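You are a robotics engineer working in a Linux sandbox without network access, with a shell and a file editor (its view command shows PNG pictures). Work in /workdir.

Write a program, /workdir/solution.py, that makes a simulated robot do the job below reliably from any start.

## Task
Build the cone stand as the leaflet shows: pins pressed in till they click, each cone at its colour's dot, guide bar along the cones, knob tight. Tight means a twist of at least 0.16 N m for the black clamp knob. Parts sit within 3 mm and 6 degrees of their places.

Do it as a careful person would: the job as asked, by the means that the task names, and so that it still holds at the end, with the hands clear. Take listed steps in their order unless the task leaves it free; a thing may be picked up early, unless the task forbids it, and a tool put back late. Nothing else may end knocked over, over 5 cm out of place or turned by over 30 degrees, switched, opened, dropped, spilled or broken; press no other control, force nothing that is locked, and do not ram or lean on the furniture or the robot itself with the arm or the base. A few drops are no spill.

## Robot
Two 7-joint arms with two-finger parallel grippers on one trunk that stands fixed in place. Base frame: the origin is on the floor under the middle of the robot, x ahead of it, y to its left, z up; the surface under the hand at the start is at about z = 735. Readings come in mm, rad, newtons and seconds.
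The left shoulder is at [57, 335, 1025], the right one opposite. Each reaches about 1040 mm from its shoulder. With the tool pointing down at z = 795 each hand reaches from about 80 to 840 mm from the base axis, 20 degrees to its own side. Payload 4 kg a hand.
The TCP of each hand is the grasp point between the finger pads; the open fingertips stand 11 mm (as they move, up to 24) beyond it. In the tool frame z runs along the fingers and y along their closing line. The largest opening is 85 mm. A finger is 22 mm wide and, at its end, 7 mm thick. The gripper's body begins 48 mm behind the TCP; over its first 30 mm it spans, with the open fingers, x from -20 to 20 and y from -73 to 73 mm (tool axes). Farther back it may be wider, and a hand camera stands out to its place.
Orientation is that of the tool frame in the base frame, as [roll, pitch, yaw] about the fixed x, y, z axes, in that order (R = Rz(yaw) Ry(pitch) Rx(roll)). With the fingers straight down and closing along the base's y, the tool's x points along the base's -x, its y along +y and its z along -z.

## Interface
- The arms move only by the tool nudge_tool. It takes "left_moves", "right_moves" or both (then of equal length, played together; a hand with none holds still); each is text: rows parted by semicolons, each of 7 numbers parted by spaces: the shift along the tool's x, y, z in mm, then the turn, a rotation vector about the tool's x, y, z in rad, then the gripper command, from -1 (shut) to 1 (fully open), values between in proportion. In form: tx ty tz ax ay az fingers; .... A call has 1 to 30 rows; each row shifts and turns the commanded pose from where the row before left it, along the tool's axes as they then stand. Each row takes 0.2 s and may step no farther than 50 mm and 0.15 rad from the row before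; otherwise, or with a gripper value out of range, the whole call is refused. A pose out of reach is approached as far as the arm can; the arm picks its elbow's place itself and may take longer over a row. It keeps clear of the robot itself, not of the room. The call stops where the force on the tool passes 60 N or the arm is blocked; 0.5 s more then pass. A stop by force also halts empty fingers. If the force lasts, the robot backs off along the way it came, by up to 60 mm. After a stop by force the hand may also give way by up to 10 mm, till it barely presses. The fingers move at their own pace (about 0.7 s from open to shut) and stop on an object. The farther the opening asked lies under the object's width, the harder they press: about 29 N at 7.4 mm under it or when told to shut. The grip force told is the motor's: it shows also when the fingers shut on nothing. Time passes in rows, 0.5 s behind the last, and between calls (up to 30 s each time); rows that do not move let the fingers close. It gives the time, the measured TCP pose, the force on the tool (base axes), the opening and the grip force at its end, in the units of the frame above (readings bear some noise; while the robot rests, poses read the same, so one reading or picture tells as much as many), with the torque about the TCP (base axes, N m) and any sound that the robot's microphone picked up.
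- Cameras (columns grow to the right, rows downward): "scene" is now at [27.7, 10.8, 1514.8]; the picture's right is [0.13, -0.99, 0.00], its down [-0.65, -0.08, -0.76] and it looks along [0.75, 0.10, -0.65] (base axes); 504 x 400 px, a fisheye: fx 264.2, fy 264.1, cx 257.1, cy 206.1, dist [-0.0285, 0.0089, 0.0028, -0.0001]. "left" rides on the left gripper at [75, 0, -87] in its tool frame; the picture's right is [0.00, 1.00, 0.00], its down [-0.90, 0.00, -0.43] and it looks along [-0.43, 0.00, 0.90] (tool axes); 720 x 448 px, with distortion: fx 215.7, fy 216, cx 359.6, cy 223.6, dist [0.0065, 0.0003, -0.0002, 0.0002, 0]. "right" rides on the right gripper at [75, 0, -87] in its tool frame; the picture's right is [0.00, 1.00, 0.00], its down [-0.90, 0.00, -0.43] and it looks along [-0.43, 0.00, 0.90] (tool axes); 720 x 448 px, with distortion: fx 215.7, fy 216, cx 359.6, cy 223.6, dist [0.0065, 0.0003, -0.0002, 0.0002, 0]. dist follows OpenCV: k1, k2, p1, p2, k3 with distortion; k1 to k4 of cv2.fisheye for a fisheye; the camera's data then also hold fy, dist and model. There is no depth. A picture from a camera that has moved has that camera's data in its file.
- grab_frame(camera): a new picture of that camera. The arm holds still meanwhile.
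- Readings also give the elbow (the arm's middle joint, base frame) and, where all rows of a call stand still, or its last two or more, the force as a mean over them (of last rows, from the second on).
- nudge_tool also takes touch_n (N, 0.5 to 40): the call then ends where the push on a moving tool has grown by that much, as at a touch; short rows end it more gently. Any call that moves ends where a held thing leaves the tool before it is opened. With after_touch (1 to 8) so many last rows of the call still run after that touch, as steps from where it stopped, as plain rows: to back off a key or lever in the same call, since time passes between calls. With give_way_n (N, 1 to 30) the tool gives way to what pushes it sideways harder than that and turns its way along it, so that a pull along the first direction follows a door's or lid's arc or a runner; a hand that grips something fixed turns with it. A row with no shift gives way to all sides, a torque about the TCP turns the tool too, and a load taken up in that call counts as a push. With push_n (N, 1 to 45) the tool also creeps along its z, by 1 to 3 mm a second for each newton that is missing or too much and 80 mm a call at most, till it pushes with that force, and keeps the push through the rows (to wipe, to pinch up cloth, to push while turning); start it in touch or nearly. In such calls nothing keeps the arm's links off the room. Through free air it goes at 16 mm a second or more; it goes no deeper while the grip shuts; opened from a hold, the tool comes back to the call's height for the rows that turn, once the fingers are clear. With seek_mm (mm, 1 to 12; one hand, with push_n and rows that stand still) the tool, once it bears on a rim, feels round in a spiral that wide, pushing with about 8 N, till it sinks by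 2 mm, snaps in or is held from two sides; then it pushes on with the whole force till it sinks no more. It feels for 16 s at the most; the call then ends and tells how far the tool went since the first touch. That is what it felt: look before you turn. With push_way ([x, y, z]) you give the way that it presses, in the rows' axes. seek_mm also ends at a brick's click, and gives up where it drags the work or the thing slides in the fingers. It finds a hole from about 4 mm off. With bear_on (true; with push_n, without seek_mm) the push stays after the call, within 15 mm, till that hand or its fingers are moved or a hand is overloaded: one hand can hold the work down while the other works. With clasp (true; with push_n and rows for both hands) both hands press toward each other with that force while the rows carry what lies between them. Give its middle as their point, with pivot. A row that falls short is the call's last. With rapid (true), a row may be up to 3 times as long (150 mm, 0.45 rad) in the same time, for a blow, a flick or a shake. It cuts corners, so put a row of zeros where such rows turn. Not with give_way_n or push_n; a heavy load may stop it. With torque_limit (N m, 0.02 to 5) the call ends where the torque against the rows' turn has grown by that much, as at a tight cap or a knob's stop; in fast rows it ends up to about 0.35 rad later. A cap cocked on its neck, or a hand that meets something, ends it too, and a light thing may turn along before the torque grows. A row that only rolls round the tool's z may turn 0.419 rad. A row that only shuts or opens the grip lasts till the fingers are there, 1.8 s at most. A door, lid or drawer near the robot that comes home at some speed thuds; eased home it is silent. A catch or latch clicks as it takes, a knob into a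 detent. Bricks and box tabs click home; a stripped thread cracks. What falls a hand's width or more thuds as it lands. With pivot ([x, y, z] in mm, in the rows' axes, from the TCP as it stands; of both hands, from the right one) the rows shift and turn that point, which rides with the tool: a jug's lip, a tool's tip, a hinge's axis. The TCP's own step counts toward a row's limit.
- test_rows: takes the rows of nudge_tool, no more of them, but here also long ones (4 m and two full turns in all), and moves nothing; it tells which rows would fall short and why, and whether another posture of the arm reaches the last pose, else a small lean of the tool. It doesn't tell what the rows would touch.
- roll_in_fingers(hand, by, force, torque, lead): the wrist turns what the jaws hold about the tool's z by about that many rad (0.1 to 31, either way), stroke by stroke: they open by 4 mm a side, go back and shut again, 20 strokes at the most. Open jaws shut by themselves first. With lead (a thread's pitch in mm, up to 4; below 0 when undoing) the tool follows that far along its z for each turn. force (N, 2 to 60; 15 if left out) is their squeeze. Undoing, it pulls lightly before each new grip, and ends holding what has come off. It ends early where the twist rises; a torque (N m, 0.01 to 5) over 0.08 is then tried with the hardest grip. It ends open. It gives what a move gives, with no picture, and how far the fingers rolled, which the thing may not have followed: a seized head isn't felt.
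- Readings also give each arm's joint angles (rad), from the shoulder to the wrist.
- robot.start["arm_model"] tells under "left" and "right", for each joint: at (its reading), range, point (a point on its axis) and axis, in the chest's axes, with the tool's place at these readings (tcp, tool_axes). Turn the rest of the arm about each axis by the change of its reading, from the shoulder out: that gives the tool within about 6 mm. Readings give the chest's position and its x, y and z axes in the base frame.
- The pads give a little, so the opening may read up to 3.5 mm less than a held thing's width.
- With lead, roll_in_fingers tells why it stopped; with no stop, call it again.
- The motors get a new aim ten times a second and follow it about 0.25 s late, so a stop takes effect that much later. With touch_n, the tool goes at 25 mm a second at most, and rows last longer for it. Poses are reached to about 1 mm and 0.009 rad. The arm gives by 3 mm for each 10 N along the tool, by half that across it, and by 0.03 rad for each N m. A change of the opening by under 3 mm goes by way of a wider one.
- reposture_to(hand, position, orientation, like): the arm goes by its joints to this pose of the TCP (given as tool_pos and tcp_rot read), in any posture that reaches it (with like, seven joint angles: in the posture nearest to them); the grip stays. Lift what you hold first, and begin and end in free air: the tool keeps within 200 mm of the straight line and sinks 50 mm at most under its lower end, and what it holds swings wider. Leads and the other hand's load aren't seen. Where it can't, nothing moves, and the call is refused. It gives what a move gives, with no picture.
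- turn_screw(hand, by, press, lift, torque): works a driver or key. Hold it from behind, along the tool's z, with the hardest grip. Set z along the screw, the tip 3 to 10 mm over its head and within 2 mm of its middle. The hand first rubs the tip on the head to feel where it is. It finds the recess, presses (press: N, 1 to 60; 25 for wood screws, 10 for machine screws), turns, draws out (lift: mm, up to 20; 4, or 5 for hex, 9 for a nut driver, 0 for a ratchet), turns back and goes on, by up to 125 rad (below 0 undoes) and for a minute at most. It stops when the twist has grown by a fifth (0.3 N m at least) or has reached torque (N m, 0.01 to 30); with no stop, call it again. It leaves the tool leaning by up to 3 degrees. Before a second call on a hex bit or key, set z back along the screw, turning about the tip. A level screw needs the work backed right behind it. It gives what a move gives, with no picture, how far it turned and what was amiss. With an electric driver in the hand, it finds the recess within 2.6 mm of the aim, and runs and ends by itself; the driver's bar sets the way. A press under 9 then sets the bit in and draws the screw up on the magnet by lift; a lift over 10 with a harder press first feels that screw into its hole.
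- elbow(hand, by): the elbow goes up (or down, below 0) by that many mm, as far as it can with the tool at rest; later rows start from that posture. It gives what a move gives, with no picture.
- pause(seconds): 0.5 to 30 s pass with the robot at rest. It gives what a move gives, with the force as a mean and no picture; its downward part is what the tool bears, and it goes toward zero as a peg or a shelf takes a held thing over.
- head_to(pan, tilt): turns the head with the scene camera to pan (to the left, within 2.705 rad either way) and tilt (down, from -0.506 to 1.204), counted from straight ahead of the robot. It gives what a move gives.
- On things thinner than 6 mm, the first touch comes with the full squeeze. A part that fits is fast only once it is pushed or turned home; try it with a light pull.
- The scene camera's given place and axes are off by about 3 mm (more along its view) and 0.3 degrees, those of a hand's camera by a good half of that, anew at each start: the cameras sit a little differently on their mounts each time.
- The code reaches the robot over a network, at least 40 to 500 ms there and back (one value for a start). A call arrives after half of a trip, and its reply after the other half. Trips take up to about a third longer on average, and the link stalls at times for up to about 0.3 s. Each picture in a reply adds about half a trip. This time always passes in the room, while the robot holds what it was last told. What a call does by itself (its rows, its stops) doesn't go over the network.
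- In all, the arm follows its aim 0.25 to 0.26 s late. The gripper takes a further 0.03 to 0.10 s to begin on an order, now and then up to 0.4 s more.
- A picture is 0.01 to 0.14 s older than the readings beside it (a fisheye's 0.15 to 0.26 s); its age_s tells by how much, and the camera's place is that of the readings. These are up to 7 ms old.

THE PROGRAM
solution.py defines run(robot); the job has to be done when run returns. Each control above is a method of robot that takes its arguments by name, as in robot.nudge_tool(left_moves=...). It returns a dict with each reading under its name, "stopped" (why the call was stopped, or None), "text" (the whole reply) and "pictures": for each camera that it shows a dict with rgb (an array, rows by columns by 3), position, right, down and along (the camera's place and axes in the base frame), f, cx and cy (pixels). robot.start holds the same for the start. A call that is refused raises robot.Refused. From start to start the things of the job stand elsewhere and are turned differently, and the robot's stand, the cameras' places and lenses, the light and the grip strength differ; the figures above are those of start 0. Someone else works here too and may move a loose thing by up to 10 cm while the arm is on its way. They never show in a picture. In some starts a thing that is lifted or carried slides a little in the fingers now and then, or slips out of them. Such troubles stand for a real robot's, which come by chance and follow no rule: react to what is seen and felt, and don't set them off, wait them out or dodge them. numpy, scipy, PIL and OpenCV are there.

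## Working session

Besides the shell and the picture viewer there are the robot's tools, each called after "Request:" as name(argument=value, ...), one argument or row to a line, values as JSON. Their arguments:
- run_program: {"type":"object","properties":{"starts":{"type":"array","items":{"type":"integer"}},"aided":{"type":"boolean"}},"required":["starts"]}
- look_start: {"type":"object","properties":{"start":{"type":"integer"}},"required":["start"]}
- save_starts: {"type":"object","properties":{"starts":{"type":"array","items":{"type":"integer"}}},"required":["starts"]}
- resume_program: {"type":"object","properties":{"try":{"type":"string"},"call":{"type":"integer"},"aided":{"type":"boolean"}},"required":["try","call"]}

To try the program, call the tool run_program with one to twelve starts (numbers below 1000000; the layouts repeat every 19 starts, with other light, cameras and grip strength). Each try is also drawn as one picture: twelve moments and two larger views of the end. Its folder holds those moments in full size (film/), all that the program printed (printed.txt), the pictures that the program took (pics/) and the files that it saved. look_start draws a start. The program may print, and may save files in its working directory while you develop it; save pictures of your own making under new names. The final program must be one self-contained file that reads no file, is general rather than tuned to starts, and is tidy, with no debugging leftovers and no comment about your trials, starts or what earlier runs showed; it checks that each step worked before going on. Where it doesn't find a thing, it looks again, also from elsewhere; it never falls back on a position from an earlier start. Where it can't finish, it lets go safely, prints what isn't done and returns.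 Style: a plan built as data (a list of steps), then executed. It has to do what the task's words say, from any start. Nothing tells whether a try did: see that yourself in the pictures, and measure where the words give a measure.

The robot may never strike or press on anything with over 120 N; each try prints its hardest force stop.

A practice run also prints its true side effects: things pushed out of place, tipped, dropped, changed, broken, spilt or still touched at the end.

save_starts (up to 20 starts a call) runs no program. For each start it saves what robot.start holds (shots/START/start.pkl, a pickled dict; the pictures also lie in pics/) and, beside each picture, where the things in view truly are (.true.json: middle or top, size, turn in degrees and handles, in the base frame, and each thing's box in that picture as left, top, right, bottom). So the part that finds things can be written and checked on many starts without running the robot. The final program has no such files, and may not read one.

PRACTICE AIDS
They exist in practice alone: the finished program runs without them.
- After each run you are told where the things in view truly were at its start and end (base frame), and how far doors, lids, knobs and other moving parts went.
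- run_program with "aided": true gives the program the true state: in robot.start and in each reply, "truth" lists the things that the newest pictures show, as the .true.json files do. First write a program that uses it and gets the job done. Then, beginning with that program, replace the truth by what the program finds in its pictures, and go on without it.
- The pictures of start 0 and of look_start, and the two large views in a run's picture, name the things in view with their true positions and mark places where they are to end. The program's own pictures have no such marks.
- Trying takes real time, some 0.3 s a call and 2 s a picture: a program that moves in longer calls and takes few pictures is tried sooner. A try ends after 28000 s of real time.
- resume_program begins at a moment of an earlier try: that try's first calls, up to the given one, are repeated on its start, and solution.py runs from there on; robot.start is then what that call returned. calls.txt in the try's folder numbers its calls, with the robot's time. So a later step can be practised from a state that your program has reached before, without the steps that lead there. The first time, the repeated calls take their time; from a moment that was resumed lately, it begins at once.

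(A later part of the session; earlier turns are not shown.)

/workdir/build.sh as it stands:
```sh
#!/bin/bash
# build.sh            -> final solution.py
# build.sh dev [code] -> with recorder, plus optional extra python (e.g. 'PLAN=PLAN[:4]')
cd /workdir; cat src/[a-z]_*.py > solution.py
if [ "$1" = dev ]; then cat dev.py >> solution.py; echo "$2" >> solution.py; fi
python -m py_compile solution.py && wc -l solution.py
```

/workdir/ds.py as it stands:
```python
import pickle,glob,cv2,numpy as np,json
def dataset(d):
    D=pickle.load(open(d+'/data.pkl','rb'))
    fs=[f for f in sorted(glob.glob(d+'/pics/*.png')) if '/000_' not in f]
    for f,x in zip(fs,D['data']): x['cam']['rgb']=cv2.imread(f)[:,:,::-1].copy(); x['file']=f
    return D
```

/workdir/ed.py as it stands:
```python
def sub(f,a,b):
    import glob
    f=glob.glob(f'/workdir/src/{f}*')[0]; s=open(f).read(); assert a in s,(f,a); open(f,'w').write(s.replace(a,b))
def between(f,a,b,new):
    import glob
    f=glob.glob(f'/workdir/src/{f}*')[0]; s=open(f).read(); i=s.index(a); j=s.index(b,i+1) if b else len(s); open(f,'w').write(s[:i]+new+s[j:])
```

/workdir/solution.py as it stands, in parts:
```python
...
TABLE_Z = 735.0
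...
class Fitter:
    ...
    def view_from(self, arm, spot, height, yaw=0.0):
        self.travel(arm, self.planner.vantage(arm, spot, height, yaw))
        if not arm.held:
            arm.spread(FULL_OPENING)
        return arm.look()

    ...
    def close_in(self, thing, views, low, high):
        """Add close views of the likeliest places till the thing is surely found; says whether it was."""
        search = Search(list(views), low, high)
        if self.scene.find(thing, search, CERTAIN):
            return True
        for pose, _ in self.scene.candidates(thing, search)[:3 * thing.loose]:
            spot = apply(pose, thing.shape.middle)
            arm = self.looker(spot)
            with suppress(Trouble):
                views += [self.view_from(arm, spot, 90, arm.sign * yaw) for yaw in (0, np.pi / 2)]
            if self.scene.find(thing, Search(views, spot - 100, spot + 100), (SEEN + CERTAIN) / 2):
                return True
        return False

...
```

```bash
cd /workdir; cat src/a_geometry.py src/b_parts.py; cat dev.py
```

```text
"""Builds the overlock cone stand as its leaflet shows.

The parts are found by fitting their outlines to pictures of the hand cameras.
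PLAN lists the steps; each is carried out, checked, and repeated if need be.
Lengths are in mm, angles in rad, forces in N. A pose is a 4 x 4 matrix.
"""
from contextlib import suppress
from dataclasses import dataclass, field, replace
from functools import lru_cache
from itertools import dropwhile, pairwise, permutations, product
from operator import attrgetter, itemgetter

import cv2
import numpy as np
from numpy.linalg import inv, norm
from scipy.spatial.transform import Rotation


class Trouble(Exception):
    """Something didn't go as it should."""


# ---------------------------------------------------------------- geometry

X, Y, Z = np.eye(3)
DEG = np.pi / 180


def shift(x=0.0, y=0.0, z=0.0):
    pose = np.eye(4)
    pose[:3, 3] = x, y, z
    return pose


def turn(vector):
    pose = np.eye(4)
    pose[:3, :3] = cv2.Rodrigues(np.asarray(vector, float))[0]
    return pose


def turn_vector(pose):
    return Rotation.from_matrix(pose[:3, :3]).as_rotvec()


def apply(pose, points):
    return np.asarray(points) @ pose[:3, :3].T + pose[:3, 3]


def about(point, motion):
    """The motion, made about the given point instead of the origin."""
    return shift(*point) @ motion @ shift(*-np.asarray(point))


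def unit(vectors):
    return vectors / (norm(vectors, axis=-1, keepdims=True) + 1e-12)


def angle_between(a, b):
    return float(np.arccos(np.clip(unit(a) @ unit(b), -1, 1)))


def wrapped(angle, period=2 * np.pi):
    return (angle + period / 2) % period - period / 2


def heading(pose):
    return float(np.arctan2(pose[1, 0], pose[0, 0]))


def tilt(pose):
    return angle_between(pose[:3, 2], Z)


def apart(a, b):
    """The distance and the angle between two poses."""
    return norm(a[:3, 3] - b[:3, 3]), norm(turn_vector(inv(a) @ b))


def alike(a, b, distance, angle):
    return bool(np.all(np.array(apart(a, b)) < (distance, angle)))


# An edge is a row of six numbers: a point and the direction of the line there.

def line(a, b, inset=0.0):
    a, b = np.array(a, float), np.array(b, float)
    length, way = norm(b - a) - 2 * inset, unit(b - a)
    count = max(2, int(1.6 * np.sqrt(length)))
    steps = inset + length * (np.arange(count) + 0.5) / count
    return np.hstack([a + steps[:, None] * way, np.tile(way, (count, 1))])


def ring(radius, z, x=0.0, y=0.0):
    angles = np.linspace(0, 2 * np.pi, 4 * int(1 + 1.9 * np.sqrt(radius)), endpoint=False)
    c, s = np.cos(angles), np.sin(angles)
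    return np.column_stack([x + radius * c, y + radius * s, z + 0 * c, -s, c, 0 * c])


def corners(length, width, z, x=0.0):
    return [(x + i * length / 2, j * width / 2, z) for i, j in ((1, 1), (-1, 1), (-1, -1), (1, -1))]


def rectangle(length, width, z, x=0.0):
    c = corners(length, width, z, x)
    return np.vstack([line(c[i - 1], c[i], 0.07 * width) for i in range(4)])


def beyond(*gaps):
    """Signed distance from a solid, given how far a point is past each pair of its faces."""
    gaps = np.array(gaps)
    return norm(np.maximum(gaps, 0), axis=0) + np.minimum(gaps.max(axis=0), 0)


class Round:
    """A cylinder or a cut cone on the z axis."""

    def __init__(self, r0, r1, z0, z1):
        self.radii, self.ends = (r0, r1), (z0, z1)
        self.edges = np.vstack([ring(r0, z0), ring(r1, z1)])

    def distance(self, q):
        z = q[..., 2]
        return beyond(np.hypot(q[..., 0], q[..., 1]) - np.interp(z, self.ends, self.radii),
                      np.maximum(self.ends[0] - z, z - self.ends[1]))

    def flanks(self, eye):
        """The two lines in which the side turns away from the eye."""
        (r0, r1), (z0, z1) = self.radii, self.ends
        cosine = (r0 + (r1 - r0) * (eye[2] - z0) / (z1 - z0)) / (np.hypot(*eye[:2]) + 1e-9)
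        if abs(cosine) >= 1:
            return []
        angles = np.arctan2(eye[1], eye[0]) + np.arccos(cosine) * np.array([-1, 1])
        return [line((r0 * c, r0 * s, z0), (r1 * c, r1 * s, z1))
                for c, s in zip(np.cos(angles), np.sin(angles))]


class Block:
    """A box on the z axis."""

    def __init__(self, length, width, z0, z1):
        self.half, self.ends = (length / 2, width / 2), (z0, z1)
        posts = map(line, corners(length, width, z0), corners(length, width, z1))
        self.edges = np.vstack([rectangle(length, width, z1), rectangle(length, width, z0), *posts])

    def distance(self, q):
        z = q[..., 2]
        return beyond(abs(q[..., 0]) - self.half[0], abs(q[..., 1]) - self.half[1],
                      np.maximum(self.ends[0] - z, z - self.ends[1]))

    def flanks(self, eye):
        return []


class Shape:
    """Solids stacked on one axis, with the holes and prints that show on them.

    A rim at a height in `soft` is rounded and shows only against the background.
    A `shaded` foot gives no sharp line at all.
    """

    SIGHT = np.array([-2, 0.8, 1.6, 3, 5, 8, 12, 17, 23, 30, 40, 52, 66, 82, 100])

    def __init__(self, solids, marks=(), soft=(), shaded=False):
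        self.solids, self.soft = solids, soft
        rims = np.unique(np.vstack([solid.edges for solid in solids]), axis=0)
        self.points = rims[:, :3]
        self.edges = np.vstack([rims[rims[:, 2] > 0] if shaded else rims, *marks])
        self.height = self.points[:, 2].max()
        self.middle = Z * self.height / 2
        self.radius = norm(self.points - self.middle, axis=1).max()

    def distance(self, q):
        return np.min([solid.distance(q) for solid in self.solids], axis=0)

    def outline(self, pose, eye):
        """Points and directions of the lines that an eye sees of the shape."""
        eye = apply(inv(pose), eye)
        edges = np.vstack([self.edges] + [f for solid in self.solids for f in solid.flanks(eye)])
        rays = edges[:, None, :3] + unit(eye - edges[:, None, :3]) * self.SIGHT[:, None]
        outside = self.distance(rays) > -0.12
        edges = edges[outside[:, 1:].all(axis=1) & (outside[:, 0] | ~np.isin(edges[:, 2], self.soft))]
        return apply(pose, edges[:, :3]), edges[:, 3:] @ pose[:3, :3].T


# ---------------------------------------------------------------- the kit

TABLE_Z = 735.0
MAT_LENGTH, MAT_WIDTH, MAT_HEIGHT = 880.0, 380.0, 6.0
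PIN_PLACES = (-135, -55, 55, 135)
DOT_OFFSET = -38
STOCK = {"rack": [("pin", shift(x, 0, 8)) for x in (-69, -23, 23, 69)],
         "holder": [("lower mast", shift(-27, 0, 9)), ("upper mast", shift(27, 0, 9))]}
LEAFLET_LEAN = 30 * DEG
HUES = {"red": (0, 14), "yellow": (45, 14), "green": (115, 45), "blue": (228, 35)}


@dataclass(eq=False)
class Kind:
    """What is known of a part beforehand. Its origin is the middle of its foot."""
    shape: Shape
    sides: int = 0         # turns about its axis that look alike; 0 if it is round
    tone: str = ""         # "dark", "light", a colour, or "metal", which is grey when it lies
    rests: tuple = (0,)    # tilts, in degrees, in which it can lie on a table
    width: float = 0.0     # between the fingers
    hold: float = 0.0      # height on its axis at which it is gripped
    depth: float = 0.0     # how far the fingertips reach past that point
    entry: float = 0.0     # how far it slides onto or into the part that carries it
    caught: float = 0.0    # with no more than this to go, it is surely on or in that part
    catch: float = 1.3     # from how far aside it still finds its way there

    def spins(self):
        return np.linspace(0, 2 * np.pi, self.sides or 24, endpoint=False)

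    def spun_like(self, pose, model):
        """Of the poses that look like the given one, that which is nearest to the model."""
        angle = heading(inv(pose) @ model)
        return pose @ turn(Z * (angle - wrapped(angle, 2 * np.pi / self.sides) if self.sides else angle))


def leaflet_lines():
    rows = [line((-202, -1, z), (202, -1, z)) for z in (7, 94.5, 182)]
    return rows + [line((x, -1, 7), (x, -1, 262)) for x in (-202, -68, 68, 202)]


CONE = Shape([Round(23, 23, 0, 5), Round(27.5, 21, 5, 87.5), Round(12.7, 11.3, 87.5, 96)],
             [ring(18.5, 0)])
KINDS = {
    "mat": Kind(Shape([Block(MAT_LENGTH, MAT_WIDTH, 0, MAT_HEIGHT)], shaded=True), sides=2),
    "leaflet": Kind(Shape([Block(420, 2, 0, 297)], leaflet_lines()), sides=1),
    "base": Kind(Shape([Block(350, 96, 0, 20)],
                       [rectangle(10.5, 10.5, 20)] + [ring(4.2, 20, x) for x in PIN_PLACES]
                       + [ring(7, 20, x, DOT_OFFSET) for x in PIN_PLACES], shaded=True), sides=1),
    "rack": Kind(Shape([Block(184, 44, 0, 20)], shaded=True), sides=2),
    "holder": Kind(Shape([Block(104, 60, 0, 22)], shaded=True), sides=1),
    "pin": Kind(Shape([Round(4, 4, 0, 14), Round(6, 6, 14, 68), Round(6, 3.8, 68, 74)], soft=[68]),
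                tone="metal", rests=(90,), width=12, hold=54, depth=12, entry=14, caught=10.5),
    "pad": Kind(Shape([Round(27.7, 27.7, 0, 12)], [ring(7.1, 12), ring(7.1, 0)]),
                tone="dark", width=56, hold=8, depth=6, entry=60, caught=30, catch=3),
    "insert": Kind(Shape([Round(17.5, 16.4, 0, 25), Round(16.4, 13.1, 25, 34)],
                         [ring(6.3, 34), ring(6.3, 0)], soft=[25]),
                   tone="light", rests=(0, 90, 180), width=35, hold=15, depth=12, entry=48, caught=24, catch=3),
    "lower mast": Kind(Shape([Block(10, 10, 0, 13), Block(18, 18, 13, 108)], [rectangle(10.5, 10.5, 108)]),
                       sides=4, tone="dark", rests=(90,), width=18, hold=88, depth=12, entry=13, caught=6),
    "upper mast": Kind(Shape([Block(10, 10, 0, 13), Block(14, 14, 13, 88), Block(10, 10, 88, 98.5),
                              Round(3, 3, 98.5, 111), Round(3, 1.8, 111, 112)], soft=[111]),
                       sides=4, tone="metal", rests=(90,), width=14, hold=72, depth=12, entry=13, caught=6),
    "bar": Kind(Shape([Block(300, 20, 0, 12)],
                      [rectangle(10.5, 10.5, 12)] + [ring(4.5, 12, x) for x in PIN_PLACES], shaded=True),
                sides=2, width=20, hold=8, depth=6, entry=24, caught=6),
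    "knob": Kind(Shape([Round(8.3, 8.3, 0, 7.5), Round(15.2, 15.2, 7.5, 16.5), Round(15.2, 13.7, 16.5, 18)],
                       soft=[7.5, 16.5, 18]),
                 tone="dark", rests=(0, 45, 90, 180), width=30.5, hold=12, depth=9, entry=6, caught=2),
    **{colour + " cone": Kind(CONE, tone=colour, rests=(0, 94), width=49, hold=55, depth=9,
                              entry=48, caught=20, catch=3)
       for colour in HUES},
}


@dataclass(eq=False)
class Thing:
    """One object in the room, and where it is believed to be."""
    name: str
    pose: np.ndarray = None
    known: bool = False                          # if not, the pose is where it was last
    sockets: list = field(default_factory=list)  # poses in which a hole or a pin may keep it upright
    socketed: bool = False                       # it is in one of them
    seat: np.ndarray = None                      # its pose on the base, once it is built in
    views: list = field(default_factory=list)    # pictures of it since it last moved

    @property
    def kind(self):
        return KINDS[self.name]

    @property
    def shape(self):
        return self.kind.shape

    @property
    def middle(self):
        return apply(self.pose, self.shape.middle)

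    @property
    def loose(self):
        return self.kind.width > 0 and self.seat is None

    def distance(self, points):
        return self.shape.distance(apply(inv(self.pose), points))


# ---------------------------------------------------------------- the gripper

FULL_OPENING = 85.0
CAMERA_PLACE = np.array([75.0, 0.0, -87.0])
CAMERA_MOUNT = shift(*CAMERA_PLACE) @ turn(Z * 90 * DEG) @ turn(X * -25.5 * DEG)


def fingertip(opening):
    """How far the fingertips stand beyond the TCP."""
    return 11 + 0.935 * (np.sqrt(57.1 ** 2 - (opening / 2 - 4.9) ** 2) - 43)


def gripper_prisms(opening):
    """Fingers, links and palm in the tool frame, each as (x from, x to, corners in y and z)."""
    y, z = opening / 2, fingertip(opening)
    finger = [(y, z), (y + 7, z), (y + 17, z - 27), (y + 17, z - 38), (y, z - 38)]
    links = [(y + 1, z - 38), (y + 16, z - 37), (y + 31, z - 48), (68, -88), (6, -80)]
    prisms = [(-half, half, np.array(outline) * (side, 1))
              for half, outline in ((11, finger), (19, links)) for side in (-1, 1)]
    return prisms + [(-37, 37, np.array([(-32, -62), (32, -62), (43, -88), (-43, -88)]))]


@lru_cache(maxsize=None)
def gripper_points(opening):
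    """Points on the outside of the hand, with its camera and wrist, in the tool frame."""
    camera = (50, 100, np.array([(-63, -78), (63, -78), (63, -125), (-63, -125)]))
    points = [ring(48, z)[::3, :3] for z in range(-100, -380, -30)]
    for x0, x1, outline in gripper_prisms(opening) + [camera]:
        pitch = 5.5 if x1 < 15 else 11
        for a, b in zip(outline, np.roll(outline, 1, axis=0)):
            points.append([(x, *yz) for x in np.linspace(x0, x1, int((x1 - x0) / pitch) + 1)
                           for yz in np.linspace(a, b, int(norm(b - a) / pitch) + 1, endpoint=False)])
    return np.vstack(points)




# ======== dev recorder
import time, pickle, traceback, builtins
np.set_printoptions(precision=1, suppress=True, linewidth=220)
LOG = open('log.txt', 'w'); REC = open('rec.pkl', 'wb'); T0 = time.time(); DEV = dict(n=0, truth=[], f=None, clock=0)
def log(*a): builtins.print(*a, file=LOG, flush=True)
def print(*a): log('!!', *a); builtins.print(*a)
def truthname(n):
    for k in ('pad', 'insert', 'lower mast', 'upper mast', 'bar', 'knob', 'pin', 'base'):
        if k in n: return k
    return n.split()[0] + ' cone'
def terr(t):
    c = [x for x in DEV['truth'] if truthname(x['name']) == t.name]
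    if t.pose is None: return '-'
    s = f"{t.middle} t{tilt(t.pose)/DEG:.1f}" + (f" h{heading(t.pose)/DEG:.1f}" if t.kind.sides else '')
    if not c: return s
    x = min(c, key=lambda x: norm(x['centre'] - t.middle)); return s + f" ERR {t.middle-x['centre']} t{x['tilt']}" + (f" h{x['yaw']}" if t.kind.sides else '')
def state():
    f = DEV['f']
    return dict(things=[(t.pose, t.known, t.socketed, t.seat, [v.n for v in t.views]) for t in f.scene.things], dots=f.dots,
                arms=[dict(aim=a.aim, opening=a.opening, grip=a.grip, retreat=a.retreat, held=f.scene.things.index(a.held) if a.held else None, offset=a.camera.offset, error=a.camera.error, width=a.reading('width')) for a in f.arms])
class Spy:
    def __init__(s, r): s.r = r; s.start = r.start; s.Refused = r.Refused
    def __getattr__(s, name):
        def f(**k):
            try: r = getattr(s.r, name)(**k)
            except s.r.Refused as e: log('   REFUSED', name, k, e); raise
            DEV['n'] += 1
            if name == 'grab_frame':
                DEV['truth'] = r.get('truth', []); h = k['camera']
                pickle.dump(dict(n=DEV['n'], hand=h, cam={a: b for a, b in r['pictures'][h].items() if a != 'rgb'}, truth=DEV['truth'], **state()), REC); REC.flush()
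                log(f"   {DEV['n']} look {h}"); return r
            h = k.get('hand') or ('left' if 'left_moves' in k else 'right')
            what = name[:6]
            if name == 'nudge_tool':
                R = np.array([x.split() for x in k[h + '_moves'].split(';')], float); what = f"rows{len(R)} {R[:,:3].sum(0)} g{(R[-1,6]+1)*42.5:.0f} " + ' '.join(f'{a}={b}' for a, b in k.items() if 'moves' not in a and a != 'push_way')
            if name == 'reposture_to': what += f" e{np.array(r[h+'_tool_pos'])-k['position']} dj{abs(np.array(r[h+'_joint angles'])-k.get('like',0)).max():.2f} j7={r[h+'_joint angles'][6]:.1f}"
            extra = [l[:150] for l in r['text'].split('\n') if not l.startswith(('clock', 'left_', 'right_', 'right joints', 'left joints', 'chest', 'head', 'stopped', 'truth'))]
            log(f"   {DEV['n']} +{r['clock']-DEV['clock']:.1f} {h[0]} {what} @{np.array(r[h+'_tool_pos'])} F{np.array(r[h+'_force'])} w{r[h+'_width']}/{r[h+'_grasp_force']}", (r['stopped'] or '')[:60], *extra); DEV['clock'] = r['clock']
            return r
        return f
def spy(owner, name, text):
    old = getattr(owner, name) if owner else globals()[name]
    def f(*a, **k):
        r = old(*a, **k); t = text(r, *a)
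        if t: log(' ', name, t)
        return r
    setattr(owner, name, f) if owner else globals().__setitem__(name, f)
spy(View, '__init__', lambda r, v, *a: setattr(v, 'n', DEV['n']))
spy(Fitter, '__init__', lambda r, f, *a: DEV.update(f=f))
spy(Scene, 'find', lambda r, s, t, *a: f"{t.name} {r} {terr(t)} {s.score(t, t.pose, t.views) if r else 0:.2f}")
spy(Scene, 'confirm', lambda r, s, t, v: f"{t.name} {r} {terr(t)} {s.score(t, t.pose, [v]):.2f}")
spy(Scene, 'confirm_base', lambda r, s, v: f"{r} {terr(s.base)} {s.score(s.base, s.base.pose, [v]):.2f}" + (f" top {terr(s.mast_top())} sway {(s.target(np.eye(4))-s.base.pose)[:2,3]}" if s.mast_top() else ''))
spy(Scene, 'confirm_seated', lambda r, s, t, seat, v: f"{t.name} {r} {terr(t)} {match(t.shape, t.pose, v, s.others(t)):.2f} off {(t.pose-s.base.pose@seat)[:3,3]}")
spy(Scene, 'bar_error', lambda r, s, t, v: f"{r[0]/DEG:.1f} {r[1]:.1f} {terr(t)}")
spy(None, 'held_pose', lambda r, t, v: f"{t.name} d{(inv(v.tool)@(r-t.pose)@[0,0,t.kind.hold,1])[:3]} {apart(r,t.pose)[1]/DEG:.1f} {match(t.shape, t.pose, [v]):.2f}>{match(t.shape, r, [v]):.2f} {terr(Thing(t.name, r))}")
spy(Fitter, 'lower', lambda r, f, g, p: f"{p} h{r:.1f} miss {((g.arm.pose-g.pose)@g.arm.grip)[:2,3]}")
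spy(None, 'calibrate', lambda r, c, *a: f"{terr(Thing('base', r))} {c.error[:3,3]}")
spy(Planner, 'first_move', lambda r, p, t, *a: f"{t.name} {t.middle} {r.cost:.1f}" + (f" {r.grasp.arm.side} z{r.grasp.pose[:3,2]*10} x{r.grasp.pose[:3,0]*10}" if r.grasp else '') + (f" stage {r.stage[:3,3]} {r.stage[:3,2]}" if r.stage is not None else ''))
_attempt = Fitter.attempt
def attempt(f, step):
    log('==', step.title, 'call', DEV['n'], 'clock', DEV['clock'], 'real', round(time.time() - T0)); pickle.dump(dict(n=DEV['n'], step=step.title, **state()), REC)
    return time.time() - T0 < DEV.get('limit', 4000) and _attempt(f, step)
Fitter.attempt = attempt
_run = run
def run(robot):
    try: _run(Spy(robot))
    except Exception: log(traceback.format_exc()); builtins.print(traceback.format_exc()[-600:])
    print('clock', DEV['clock'], 'real', round(time.time() - T0))

def mini(f, name, height): Fitter.install(f, name, 'red', height)
MINI = PLAN[:2] + [Step(n, mini, (n, h)) for n, h in (('pin', 6), ('pad', 20), ('insert', 32), ('red cone', 32))] + PLAN[-6:]
def probe(f):
    knob = f.scene.named('knob')[0]; g = f.planner.from_above(knob, [knob.pose]); a = g.arm; a.spread(g.opening); f.descend(g); a.spread(0)
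    for i in range(22):
        a.sounds = ''; a.rows([[0, 0, 0, 0, 0, 0.03]] + [[0] * 6] * 4); t = a.reading('wrist_torque')[2]; a.look()
        log('PROBE', i, round(heading(a.pose) / DEG, 1), t, a.sounds, [(truthname(x['name']), x['yaw']) for x in DEV['truth'] if truthname(x['name']) in ('knob', 'bar', 'upper mast', 'base')])
        if abs(t) > 0.6 or a.sounds: break
    a.spread(45); a.back_off()
def only(cond, step): return Step(step.title, lambda f, *a: cond(f) and step.action(f, *a), step.arguments)
```

```bash
cd /workdir; cat src/d_scene.py
```

```text
# ---------------------------------------------------------------- the scene

CONTENTS = (["base", "mat", "leaflet", "rack", "holder", "lower mast", "upper mast", "bar"]
            + 4 * ["pin"] + [colour + " cone" for colour in HUES]
            + 4 * ["pad"] + 4 * ["insert"] + ["knob"])
CERTAIN, SEEN, GONE = 0.55, 0.4, 0.2    # grades of the match between an outline and the pictures
TABLE_AREA = (120, -850), (1100, 850)
SIDE_ROOM = 178.0        # the hands go no farther past the mat's right end, where a wall is near
TRUNK_FRONT = 115.0


class Scene:
    """What stands where on the table."""

    def __init__(self):
        self.things = [Thing(name) for name in CONTENTS]
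        self.base, self.mat, self.leaflet, self.rack, self.holder = self.things[:5]

    def named(self, name):
        return [thing for thing in self.things if thing.name == name]

    def others(self, *these):
        """The things of known place that stand up from the table, but for these."""
        return [thing for thing in self.things if thing.known and thing not in (self.mat, *these)]

    def off_mat(self, points):
        """How far points lie outside the mat's edge; below zero inside it."""
        q = apply(inv(self.mat.pose), points)
        return np.maximum(abs(q[..., 0]) - MAT_LENGTH / 2, abs(q[..., 1]) - MAT_WIDTH / 2)

    def floor(self, points):
        """The height of the table, the mat or the base at these points."""
        q = apply(inv(self.base.pose), points) * (1, 1, 0) + Z
        return np.where(self.base.shape.distance(q) < 0, self.base.pose[2, 3] + self.base.shape.height,
                        TABLE_Z + MAT_HEIGHT * (self.off_mat(points) < 0))

    def gap(self, points, ignored=()):
        """The least distance from the points to any thing, up to 40. Flat, fixed things count as floor."""
        low, high, gaps = points.min(axis=0) - 40, points.max(axis=0) + 40, [40.0]
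        for thing in self.others(*ignored):
            span = apply(thing.pose, thing.shape.points)
            least, most = span.min(axis=0), span.max(axis=0)
            if np.all(most > low) and np.all(least < high):
                flat = thing.name in ("base", "pad", "bar") and not thing.loose
                near = points[np.all((points > least - 40) & (points < most + (40, 40, 1 if flat else 40)), axis=1)]
                gaps.append(thing.distance(near).min(initial=40))
        return min(gaps)

    def overlaps(self, thing, pose):
        core = apply(pose, thing.shape.middle + 0.6 * (thing.shape.points - thing.shape.middle))
        return thing.loose and self.gap(core, [thing]) < -1

    def covering(self, thing, pose):
        """The loose things that keep a part from being lifted from that pose, or lowered to it."""
        swept = np.vstack([apply(pose, thing.shape.points) + Z * rise for rise in (8, 16, 30)])
        return [other for other in self.others(thing) if other.loose and other.distance(swept).min() < -4]

    def bounds(self):
        """The least x and y that a hand may reach."""
        side = self.mat.pose[1, 3] - MAT_LENGTH / 2 - SIDE_ROOM if self.mat.known else -np.inf
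        return np.array([TRUNK_FRONT, side])

    def in_bounds(self, points):
        return bool(np.all(points[:, :2] > self.bounds()))

    def free_spots(self, thing, count):
        """Places on the mat with room to put a thing down, roomy and central ones first."""
        spots = apply(self.mat.pose, list(product(range(-380, 381, 20), range(-130, 131, 20), [MAT_HEIGHT])))
        room = np.min([other.distance(spots + 8 * Z) for other in self.others(thing)], axis=0)
        worth = np.minimum(room - thing.shape.radius, 45) - 0.05 * abs(spots[:, 1] - self.mat.pose[1, 3] / 2)
        chosen = []
        for spot in spots[np.argsort(-worth)]:
            if len(chosen) < count and all(norm(spot - other) > 130 for other in chosen):
                chosen.append(spot)
        return chosen

    def vacant(self, points, z, thing):
        """Which places at that height are open for the middle of a thing."""
        points = points * (1, 1, 0) + Z * z
        free = np.ones(points.shape[:-1], bool)
        if self.mat.known:
            free &= self.off_mat(points) < 300
        if self.leaflet.known:
            q = apply(inv(self.leaflet.pose), points)
            free &= (abs(q[..., 0]) > 210) | (q[..., 1] < -8)
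        for other in self.others(thing, self.leaflet):
            if tilt(other.pose) < 30 * DEG or other.name == thing.name:
                free &= other.distance(points) > 3
        return free

    def proposals(self, thing, search):
        """Poses in which the search takes the thing to be possible."""
        kind, mat_top = thing.kind, TABLE_Z + MAT_HEIGHT
        if thing is self.mat:
            poses = [pose for pose in resting(kind, 0, TABLE_Z) if abs(pose[0, 0]) < 0.25]
            return search.by_outline(kind.shape, poses, 3, True)
        if thing is self.leaflet:
            poses = [shift(z=TABLE_Z + 4) @ turn(Z * angle * DEG) @ turn(X * -LEAFLET_LEAN)
                     for angle in range(-116, -63, 2)]
            behind_mat = search.grid[..., 0] > self.mat.pose[0, 3] + MAT_WIDTH / 2 + 10
            return search.by_outline(kind.shape, poses, 16, behind_mat)
        if kind.tone in HUES:
            vacant = self.vacant(search.grid, mat_top + 26, thing)
            return [shift(*point[:2]) @ pose
                    for degrees, height in ((0, 65), (10, 65), (94, 35))
                    for point in search.by_colour(kind.tone, TABLE_Z + height, 2, vacant)
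                    for pose in resting(kind, degrees, self.floor(point), (30 if degrees > 45 else 90) * DEG)]
        lies = [(mat_top, degrees) for degrees in kind.rests]
        if thing.loose and thing.pose is not None:
            lies += [(mat_top + 20, degrees) for degrees in kind.rests]
            lies += [(mat_top, degrees) for degrees in (55, 72) if kind.rests == (90,)]
        found = [pose for floor, degrees in lies
                 for pose in search.by_outline(kind.shape, resting(kind, degrees, floor), 12,
                                               self.vacant(search.grid, floor + 6, thing))]
        return found + [pose @ turn(Z * np.pi) for pose in found if kind.sides == 1]

    def settled(self, thing, pose):
        """The nearest pose in which the thing rests on the floor, or across the edge of a step."""
        shape = thing.shape
        excess = min((tilt(pose) - degrees * DEG for degrees in thing.kind.rests), key=abs)
        if abs(excess) < 4 * DEG or np.ptp(self.floor(apply(pose, shape.points))) == 0:
            pose = about(apply(pose, shape.middle), turn(unit(np.cross(pose[:3, 2], Z)) * excess)) @ pose
        points = apply(pose, shape.points)
        return shift(z=(self.floor(points) - points[:, 2]).max()) @ pose

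    def score(self, thing, pose, views):
        """How well the views bear out a thing in that pose, with what stands in it."""
        others = self.others(thing)
        scores = [match(KINDS[name].shape, pose @ place, views, others)
                  * tone_factor(KINDS[name], pose @ place, views, others)
                  for name, place in [(thing.name, np.eye(4))] + STOCK.get(thing.name, [])]
        share = max((view.outline(thing.shape, pose, others)[2] for view in views), default=0)
        return (scores[0] + np.mean(scores)) / 2 * (min(share / 0.6, 1) if thing.loose else 1)

    def judge(self, thing, pose, views):
        """The pose fitted to the views, and its score. A part that rests on the floor is likelier."""
        shape, others = thing.shape, self.others(thing)
        views = best_views(views, shape, pose, 8 if shape.radius > 200 else 4)
        pose = fit(shape, pose, views, SLIDING, others, (12, 8, 5) if shape.radius > 50 else (6, 4))
        results = []
        if thing.loose:
            pose = fit(shape, pose, views, FREE, others)
            results.append((pose, self.score(thing, pose, views) - 0.12))
            pose = self.settled(thing, pose)
        pose = fit(shape, pose, views, SLIDING, others, (3, 1.5, 1))
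        return max(results + [(pose, self.score(thing, pose, views))], key=itemgetter(1))

    def polished(self, thing, result, views):
        """A loose thing's pose and score, after trying whether it is tilted otherwise than it seemed."""
        shape, others, pose = thing.shape, self.others(thing), result[0]
        views = best_views(views, shape, pose)
        tilts = [turn(size * turn(Z * way * DEG)[:3, 0]) for size in (0.2, 0.5, 1) for way in range(0, 360, 60)]
        starts = [about(apply(pose, Z * thing.kind.hold), change) @ pose for change in tilts]
        if abs(pose[2, 2]) < 0.7:
            starts += [pose @ about(shape.middle, turn(X * np.pi)) @ shift(z=z) for z in (-5, 0, 5)]
        results = [self.judge(thing, fit(shape, start, views, SHIFTING, others, (4, 2)), views) for start in starts]
        results = [result] + [other for other in results if not self.overlaps(thing, other[0])]
        return max(results, key=lambda other: other[1] + 0.5 * closeness(shape, other[0], views, others))

    def note(self, thing, pose, views, socketed=False):
        """Record where a thing is, and with it what it carries."""
        if thing is self.base:
            for part in self.things:
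                if part.seat is not None:
                    part.pose = pose @ inv(thing.pose) @ part.pose
        thing.pose, thing.views = pose, best_views(views, thing.shape, pose)
        thing.known, thing.socketed = True, socketed
        for name, place in STOCK.get(thing.name, []):
            part = next(part for part in self.named(name) if not part.known)
            part.sockets.append(pose @ place)
            self.note(part, pose @ place, views, socketed=True)

    def in_socket(self, thing, socket, views, least):
        """Whether a part is to be seen in that socket."""
        views, others = best_views(views, thing.shape, socket), self.others(thing)
        pose = fit(thing.shape, socket, views, SOCKETED, others, (3, 2, 1))
        taken = any(other.name == thing.name and apart(other.pose, socket)[0] < 10 for other in others)
        if taken or self.score(thing, pose, views) < least:
            return False
        self.note(thing, pose, views, socketed=True)
        return True

    def candidates(self, thing, search):
        """The likely poses of a thing with their scores: the best first, and one for each place."""
        poses = self.proposals(thing, search) + [thing.pose] * (thing.pose is not None)
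        results, chosen = [self.judge(thing, pose, search.views) for pose in poses], []
        for pose, score in sorted(results, key=itemgetter(1), reverse=True):
            new = all(norm(apply(pose - other, thing.shape.middle)) > 25 for other, _ in chosen)
            if new and score > GONE and not self.overlaps(thing, pose):
                chosen.append((pose, score))
        return chosen

    def find(self, thing, search, least=SEEN):
        """Look for a thing in the search's views; says whether it was found."""
        if any(self.in_socket(thing, socket, search.views, SEEN - 0.05) for socket in thing.sockets):
            return True
        results = self.candidates(thing, search)
        if thing.loose:
            results = [self.polished(thing, result, search.views) for result in results[:2]]
        pose, score = max(results, key=itemgetter(1), default=(None, 0))
        if score >= least:
            self.note(thing, pose, search.views)
        return score >= least

    def missing_in(self, view, thing):
        """Whether the view plainly shows the thing's place, and the thing not in it."""
        others = self.others(thing)
        return (norm(view.eye - thing.middle) < 330 and view.outline(thing.shape, thing.pose, others)[2] > 0.7
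                and match(thing.shape, thing.pose, [view], others) < GONE)

    def confirm(self, thing, view):
        """Refine a loose thing's pose with a new view; says whether the thing is there."""
        thing.known = False
        if thing.socketed:
            return self.in_socket(thing, thing.pose, [view], GONE)
        (both, _), (alone, score) = (self.polished(thing, self.judge(thing, thing.pose, views), views)
                                     for views in ([view] + thing.views, [view]))
        if self.score(thing, both, [view]) > max(score, SEEN) - 0.08:
            self.note(thing, both, [view] + thing.views)
        elif score > SEEN:
            self.note(thing, alone, [view])
        return thing.known

    def mast_top(self):
        """The uppermost part that stands in the middle of the base."""
        parts = [part for part in self.things if part.seat is not None and part.seat[0, 3] == 0]
        return max(parts, key=lambda part: part.seat[2, 3], default=None)

    def confirm_base(self, view):
        """Refine the poses of the base and of its mast, which has play; says whether the base is there."""
        base, others = self.base, self.others(self.base)
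        if view.outline(base.shape, base.pose, others)[2] > 0.15 and norm(view.eye - base.middle) < 420:
            pose = fit(base.shape, base.pose, [view], freedom([X, Y], [0.01 * Z]), others)
            if match(base.shape, pose, [view], others) < CERTAIN:
                base.known = False
                return False
            self.note(base, pose, [view])
            top = self.mast_top()
            if top:
                top.pose = fit(top.shape, top.pose, [view], SWAYING, self.others(top), pivot=-Z * top.seat[2, 3])
        return True

    def target(self, seat):
        """The pose in the room of a seat on the base or on its mast."""
        goal, top = self.base.pose @ seat, self.mast_top()
        if top is None or seat[0, 3] != 0:
            return goal
        return shift(*apply(top.pose - self.base.pose @ top.seat, Z * top.shape.height)[:2]) @ goal

    def confirm_seated(self, thing, seat, views):
        """Fit a part that has been let go at its seat; says whether it sits there."""
        thing.seat = None
        goal, others = self.target(seat), self.others(thing)
        there = fit(thing.shape, goal, views, SOCKETED, others, (3, 2, 1))
        elsewhere = max((fit(thing.shape, pose, views, FREE, others) for pose in (goal, thing.pose)),
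                        key=lambda pose: match(thing.shape, pose, views, others))
        score, rival = (match(thing.shape, pose, views, others) for pose in (there, elsewhere))
        if score > max(rival - 0.12, GONE + 0.05) and alike(there, goal, 2.5, 5 * DEG):
            thing.pose, thing.known, thing.seat = there, True, seat
        else:
            thing.pose, thing.known = elsewhere, rival > SEEN
        return thing.seat is not None

    def bar_error(self, bar, view):
        """By what angle the bar is turned from its place, and how far its middle is off."""
        goal, others = self.base.pose @ bar.seat, self.others(bar)
        poses = [fit(bar.shape, goal @ turn(Z * angle * DEG), [view], SLIDING, others) for angle in range(-12, 13, 3)]
        bar.pose = max(poses, key=lambda pose: match(bar.shape, pose, [view], others))
        if match(bar.shape, bar.pose, [view], others) < SEEN:
            raise Trouble("the bar is not to be seen on the mast")
        return heading(inv(goal) @ bar.pose), apart(goal, bar.pose)[0]

    def dot_places(self, views):
        """For each colour, where along the base its dot is."""
        tints = np.zeros((len(PIN_PLACES), 3))
        for (index, x), view in product(enumerate(PIN_PLACES), views):
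            dot, plain = (view.project(apply(self.base.pose, ring(3, 20, x, y)[:, :3]))
                          for y in (DOT_OFFSET, DOT_OFFSET + 15))
            if view.shows(dot).all() and view.shows(plain).all():
                tint = np.log((sample(view.rgb, dot) + 9.0) / (sample(view.rgb, plain) + 9.0)).mean(axis=0)
                tints[index] += tint - tint.mean()
        hues = np.arctan2(np.sqrt(3) * (tints[:, 1] - tints[:, 2]), 3 * tints[:, 0])
        order = max(permutations(HUES), key=lambda names: np.cos(hues - [HUES[n][0] * DEG for n in names]).sum())
        return dict(zip(order, PIN_PLACES))
```

```bash
cd /workdir; python - <<'E'
from ed import *
sub('g_', "views += [self.view_from(arm, spot, 90, arm.sign * yaw) for yaw in (0, np.pi / 2)]",
 "views += [self.view_from(arm, spot, spot[2] - TABLE_Z + 75, arm.sign * yaw) for yaw in (0, np.pi / 2)]")
E
./build.sh; awk 'length>118' solution.py | head; (timeout 500 python t7.py 22 > tmp/t7a.txt 2>&1 &  timeout 500 python t7.py 31 > tmp/t7b.txt 2>&1; wait); tail -n 8 tmp/t7a.txt tmp/t7b.txt | cut -c1-200
```

```text
1839 solution.py
==> tmp/t7a.txt <==
runs/009_start22 [547.5 -23.4 751. ]
   knob onto the stud knob [ 315.2 -457.5  747.4] 23 right 9.3 0.6 0.2 tilts 12 12 stage [435.5 209.4 741. ] [0. 0. 1.]
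  jumps 166 78

==> tmp/t7b.txt <==
runs/009_start31 [590.4 -60.1 751. ]
   pad at -55 mm red cone [ 517.5 -564.3  768.8] 79 right 5.8 2.7 0.7 tilts 4 20 stage [ 634.9 -340.8  768.8] [-1.   0.  -0.1]
   insert at -135 mm insert [569.2 390.8 756. ] 15 left 0.4 0.3 0.0 tilts 15 0 
   red cone at its dot red cone [ 587.  -340.8  765.4] 94 right 11.3 3.8 5.5 tilts 34 60 
  jumps 167 69
```

```bash
cd /workdir; ./build.sh dev 'DEV["limit"]=4500'
```

```text
1921 solution.py
```

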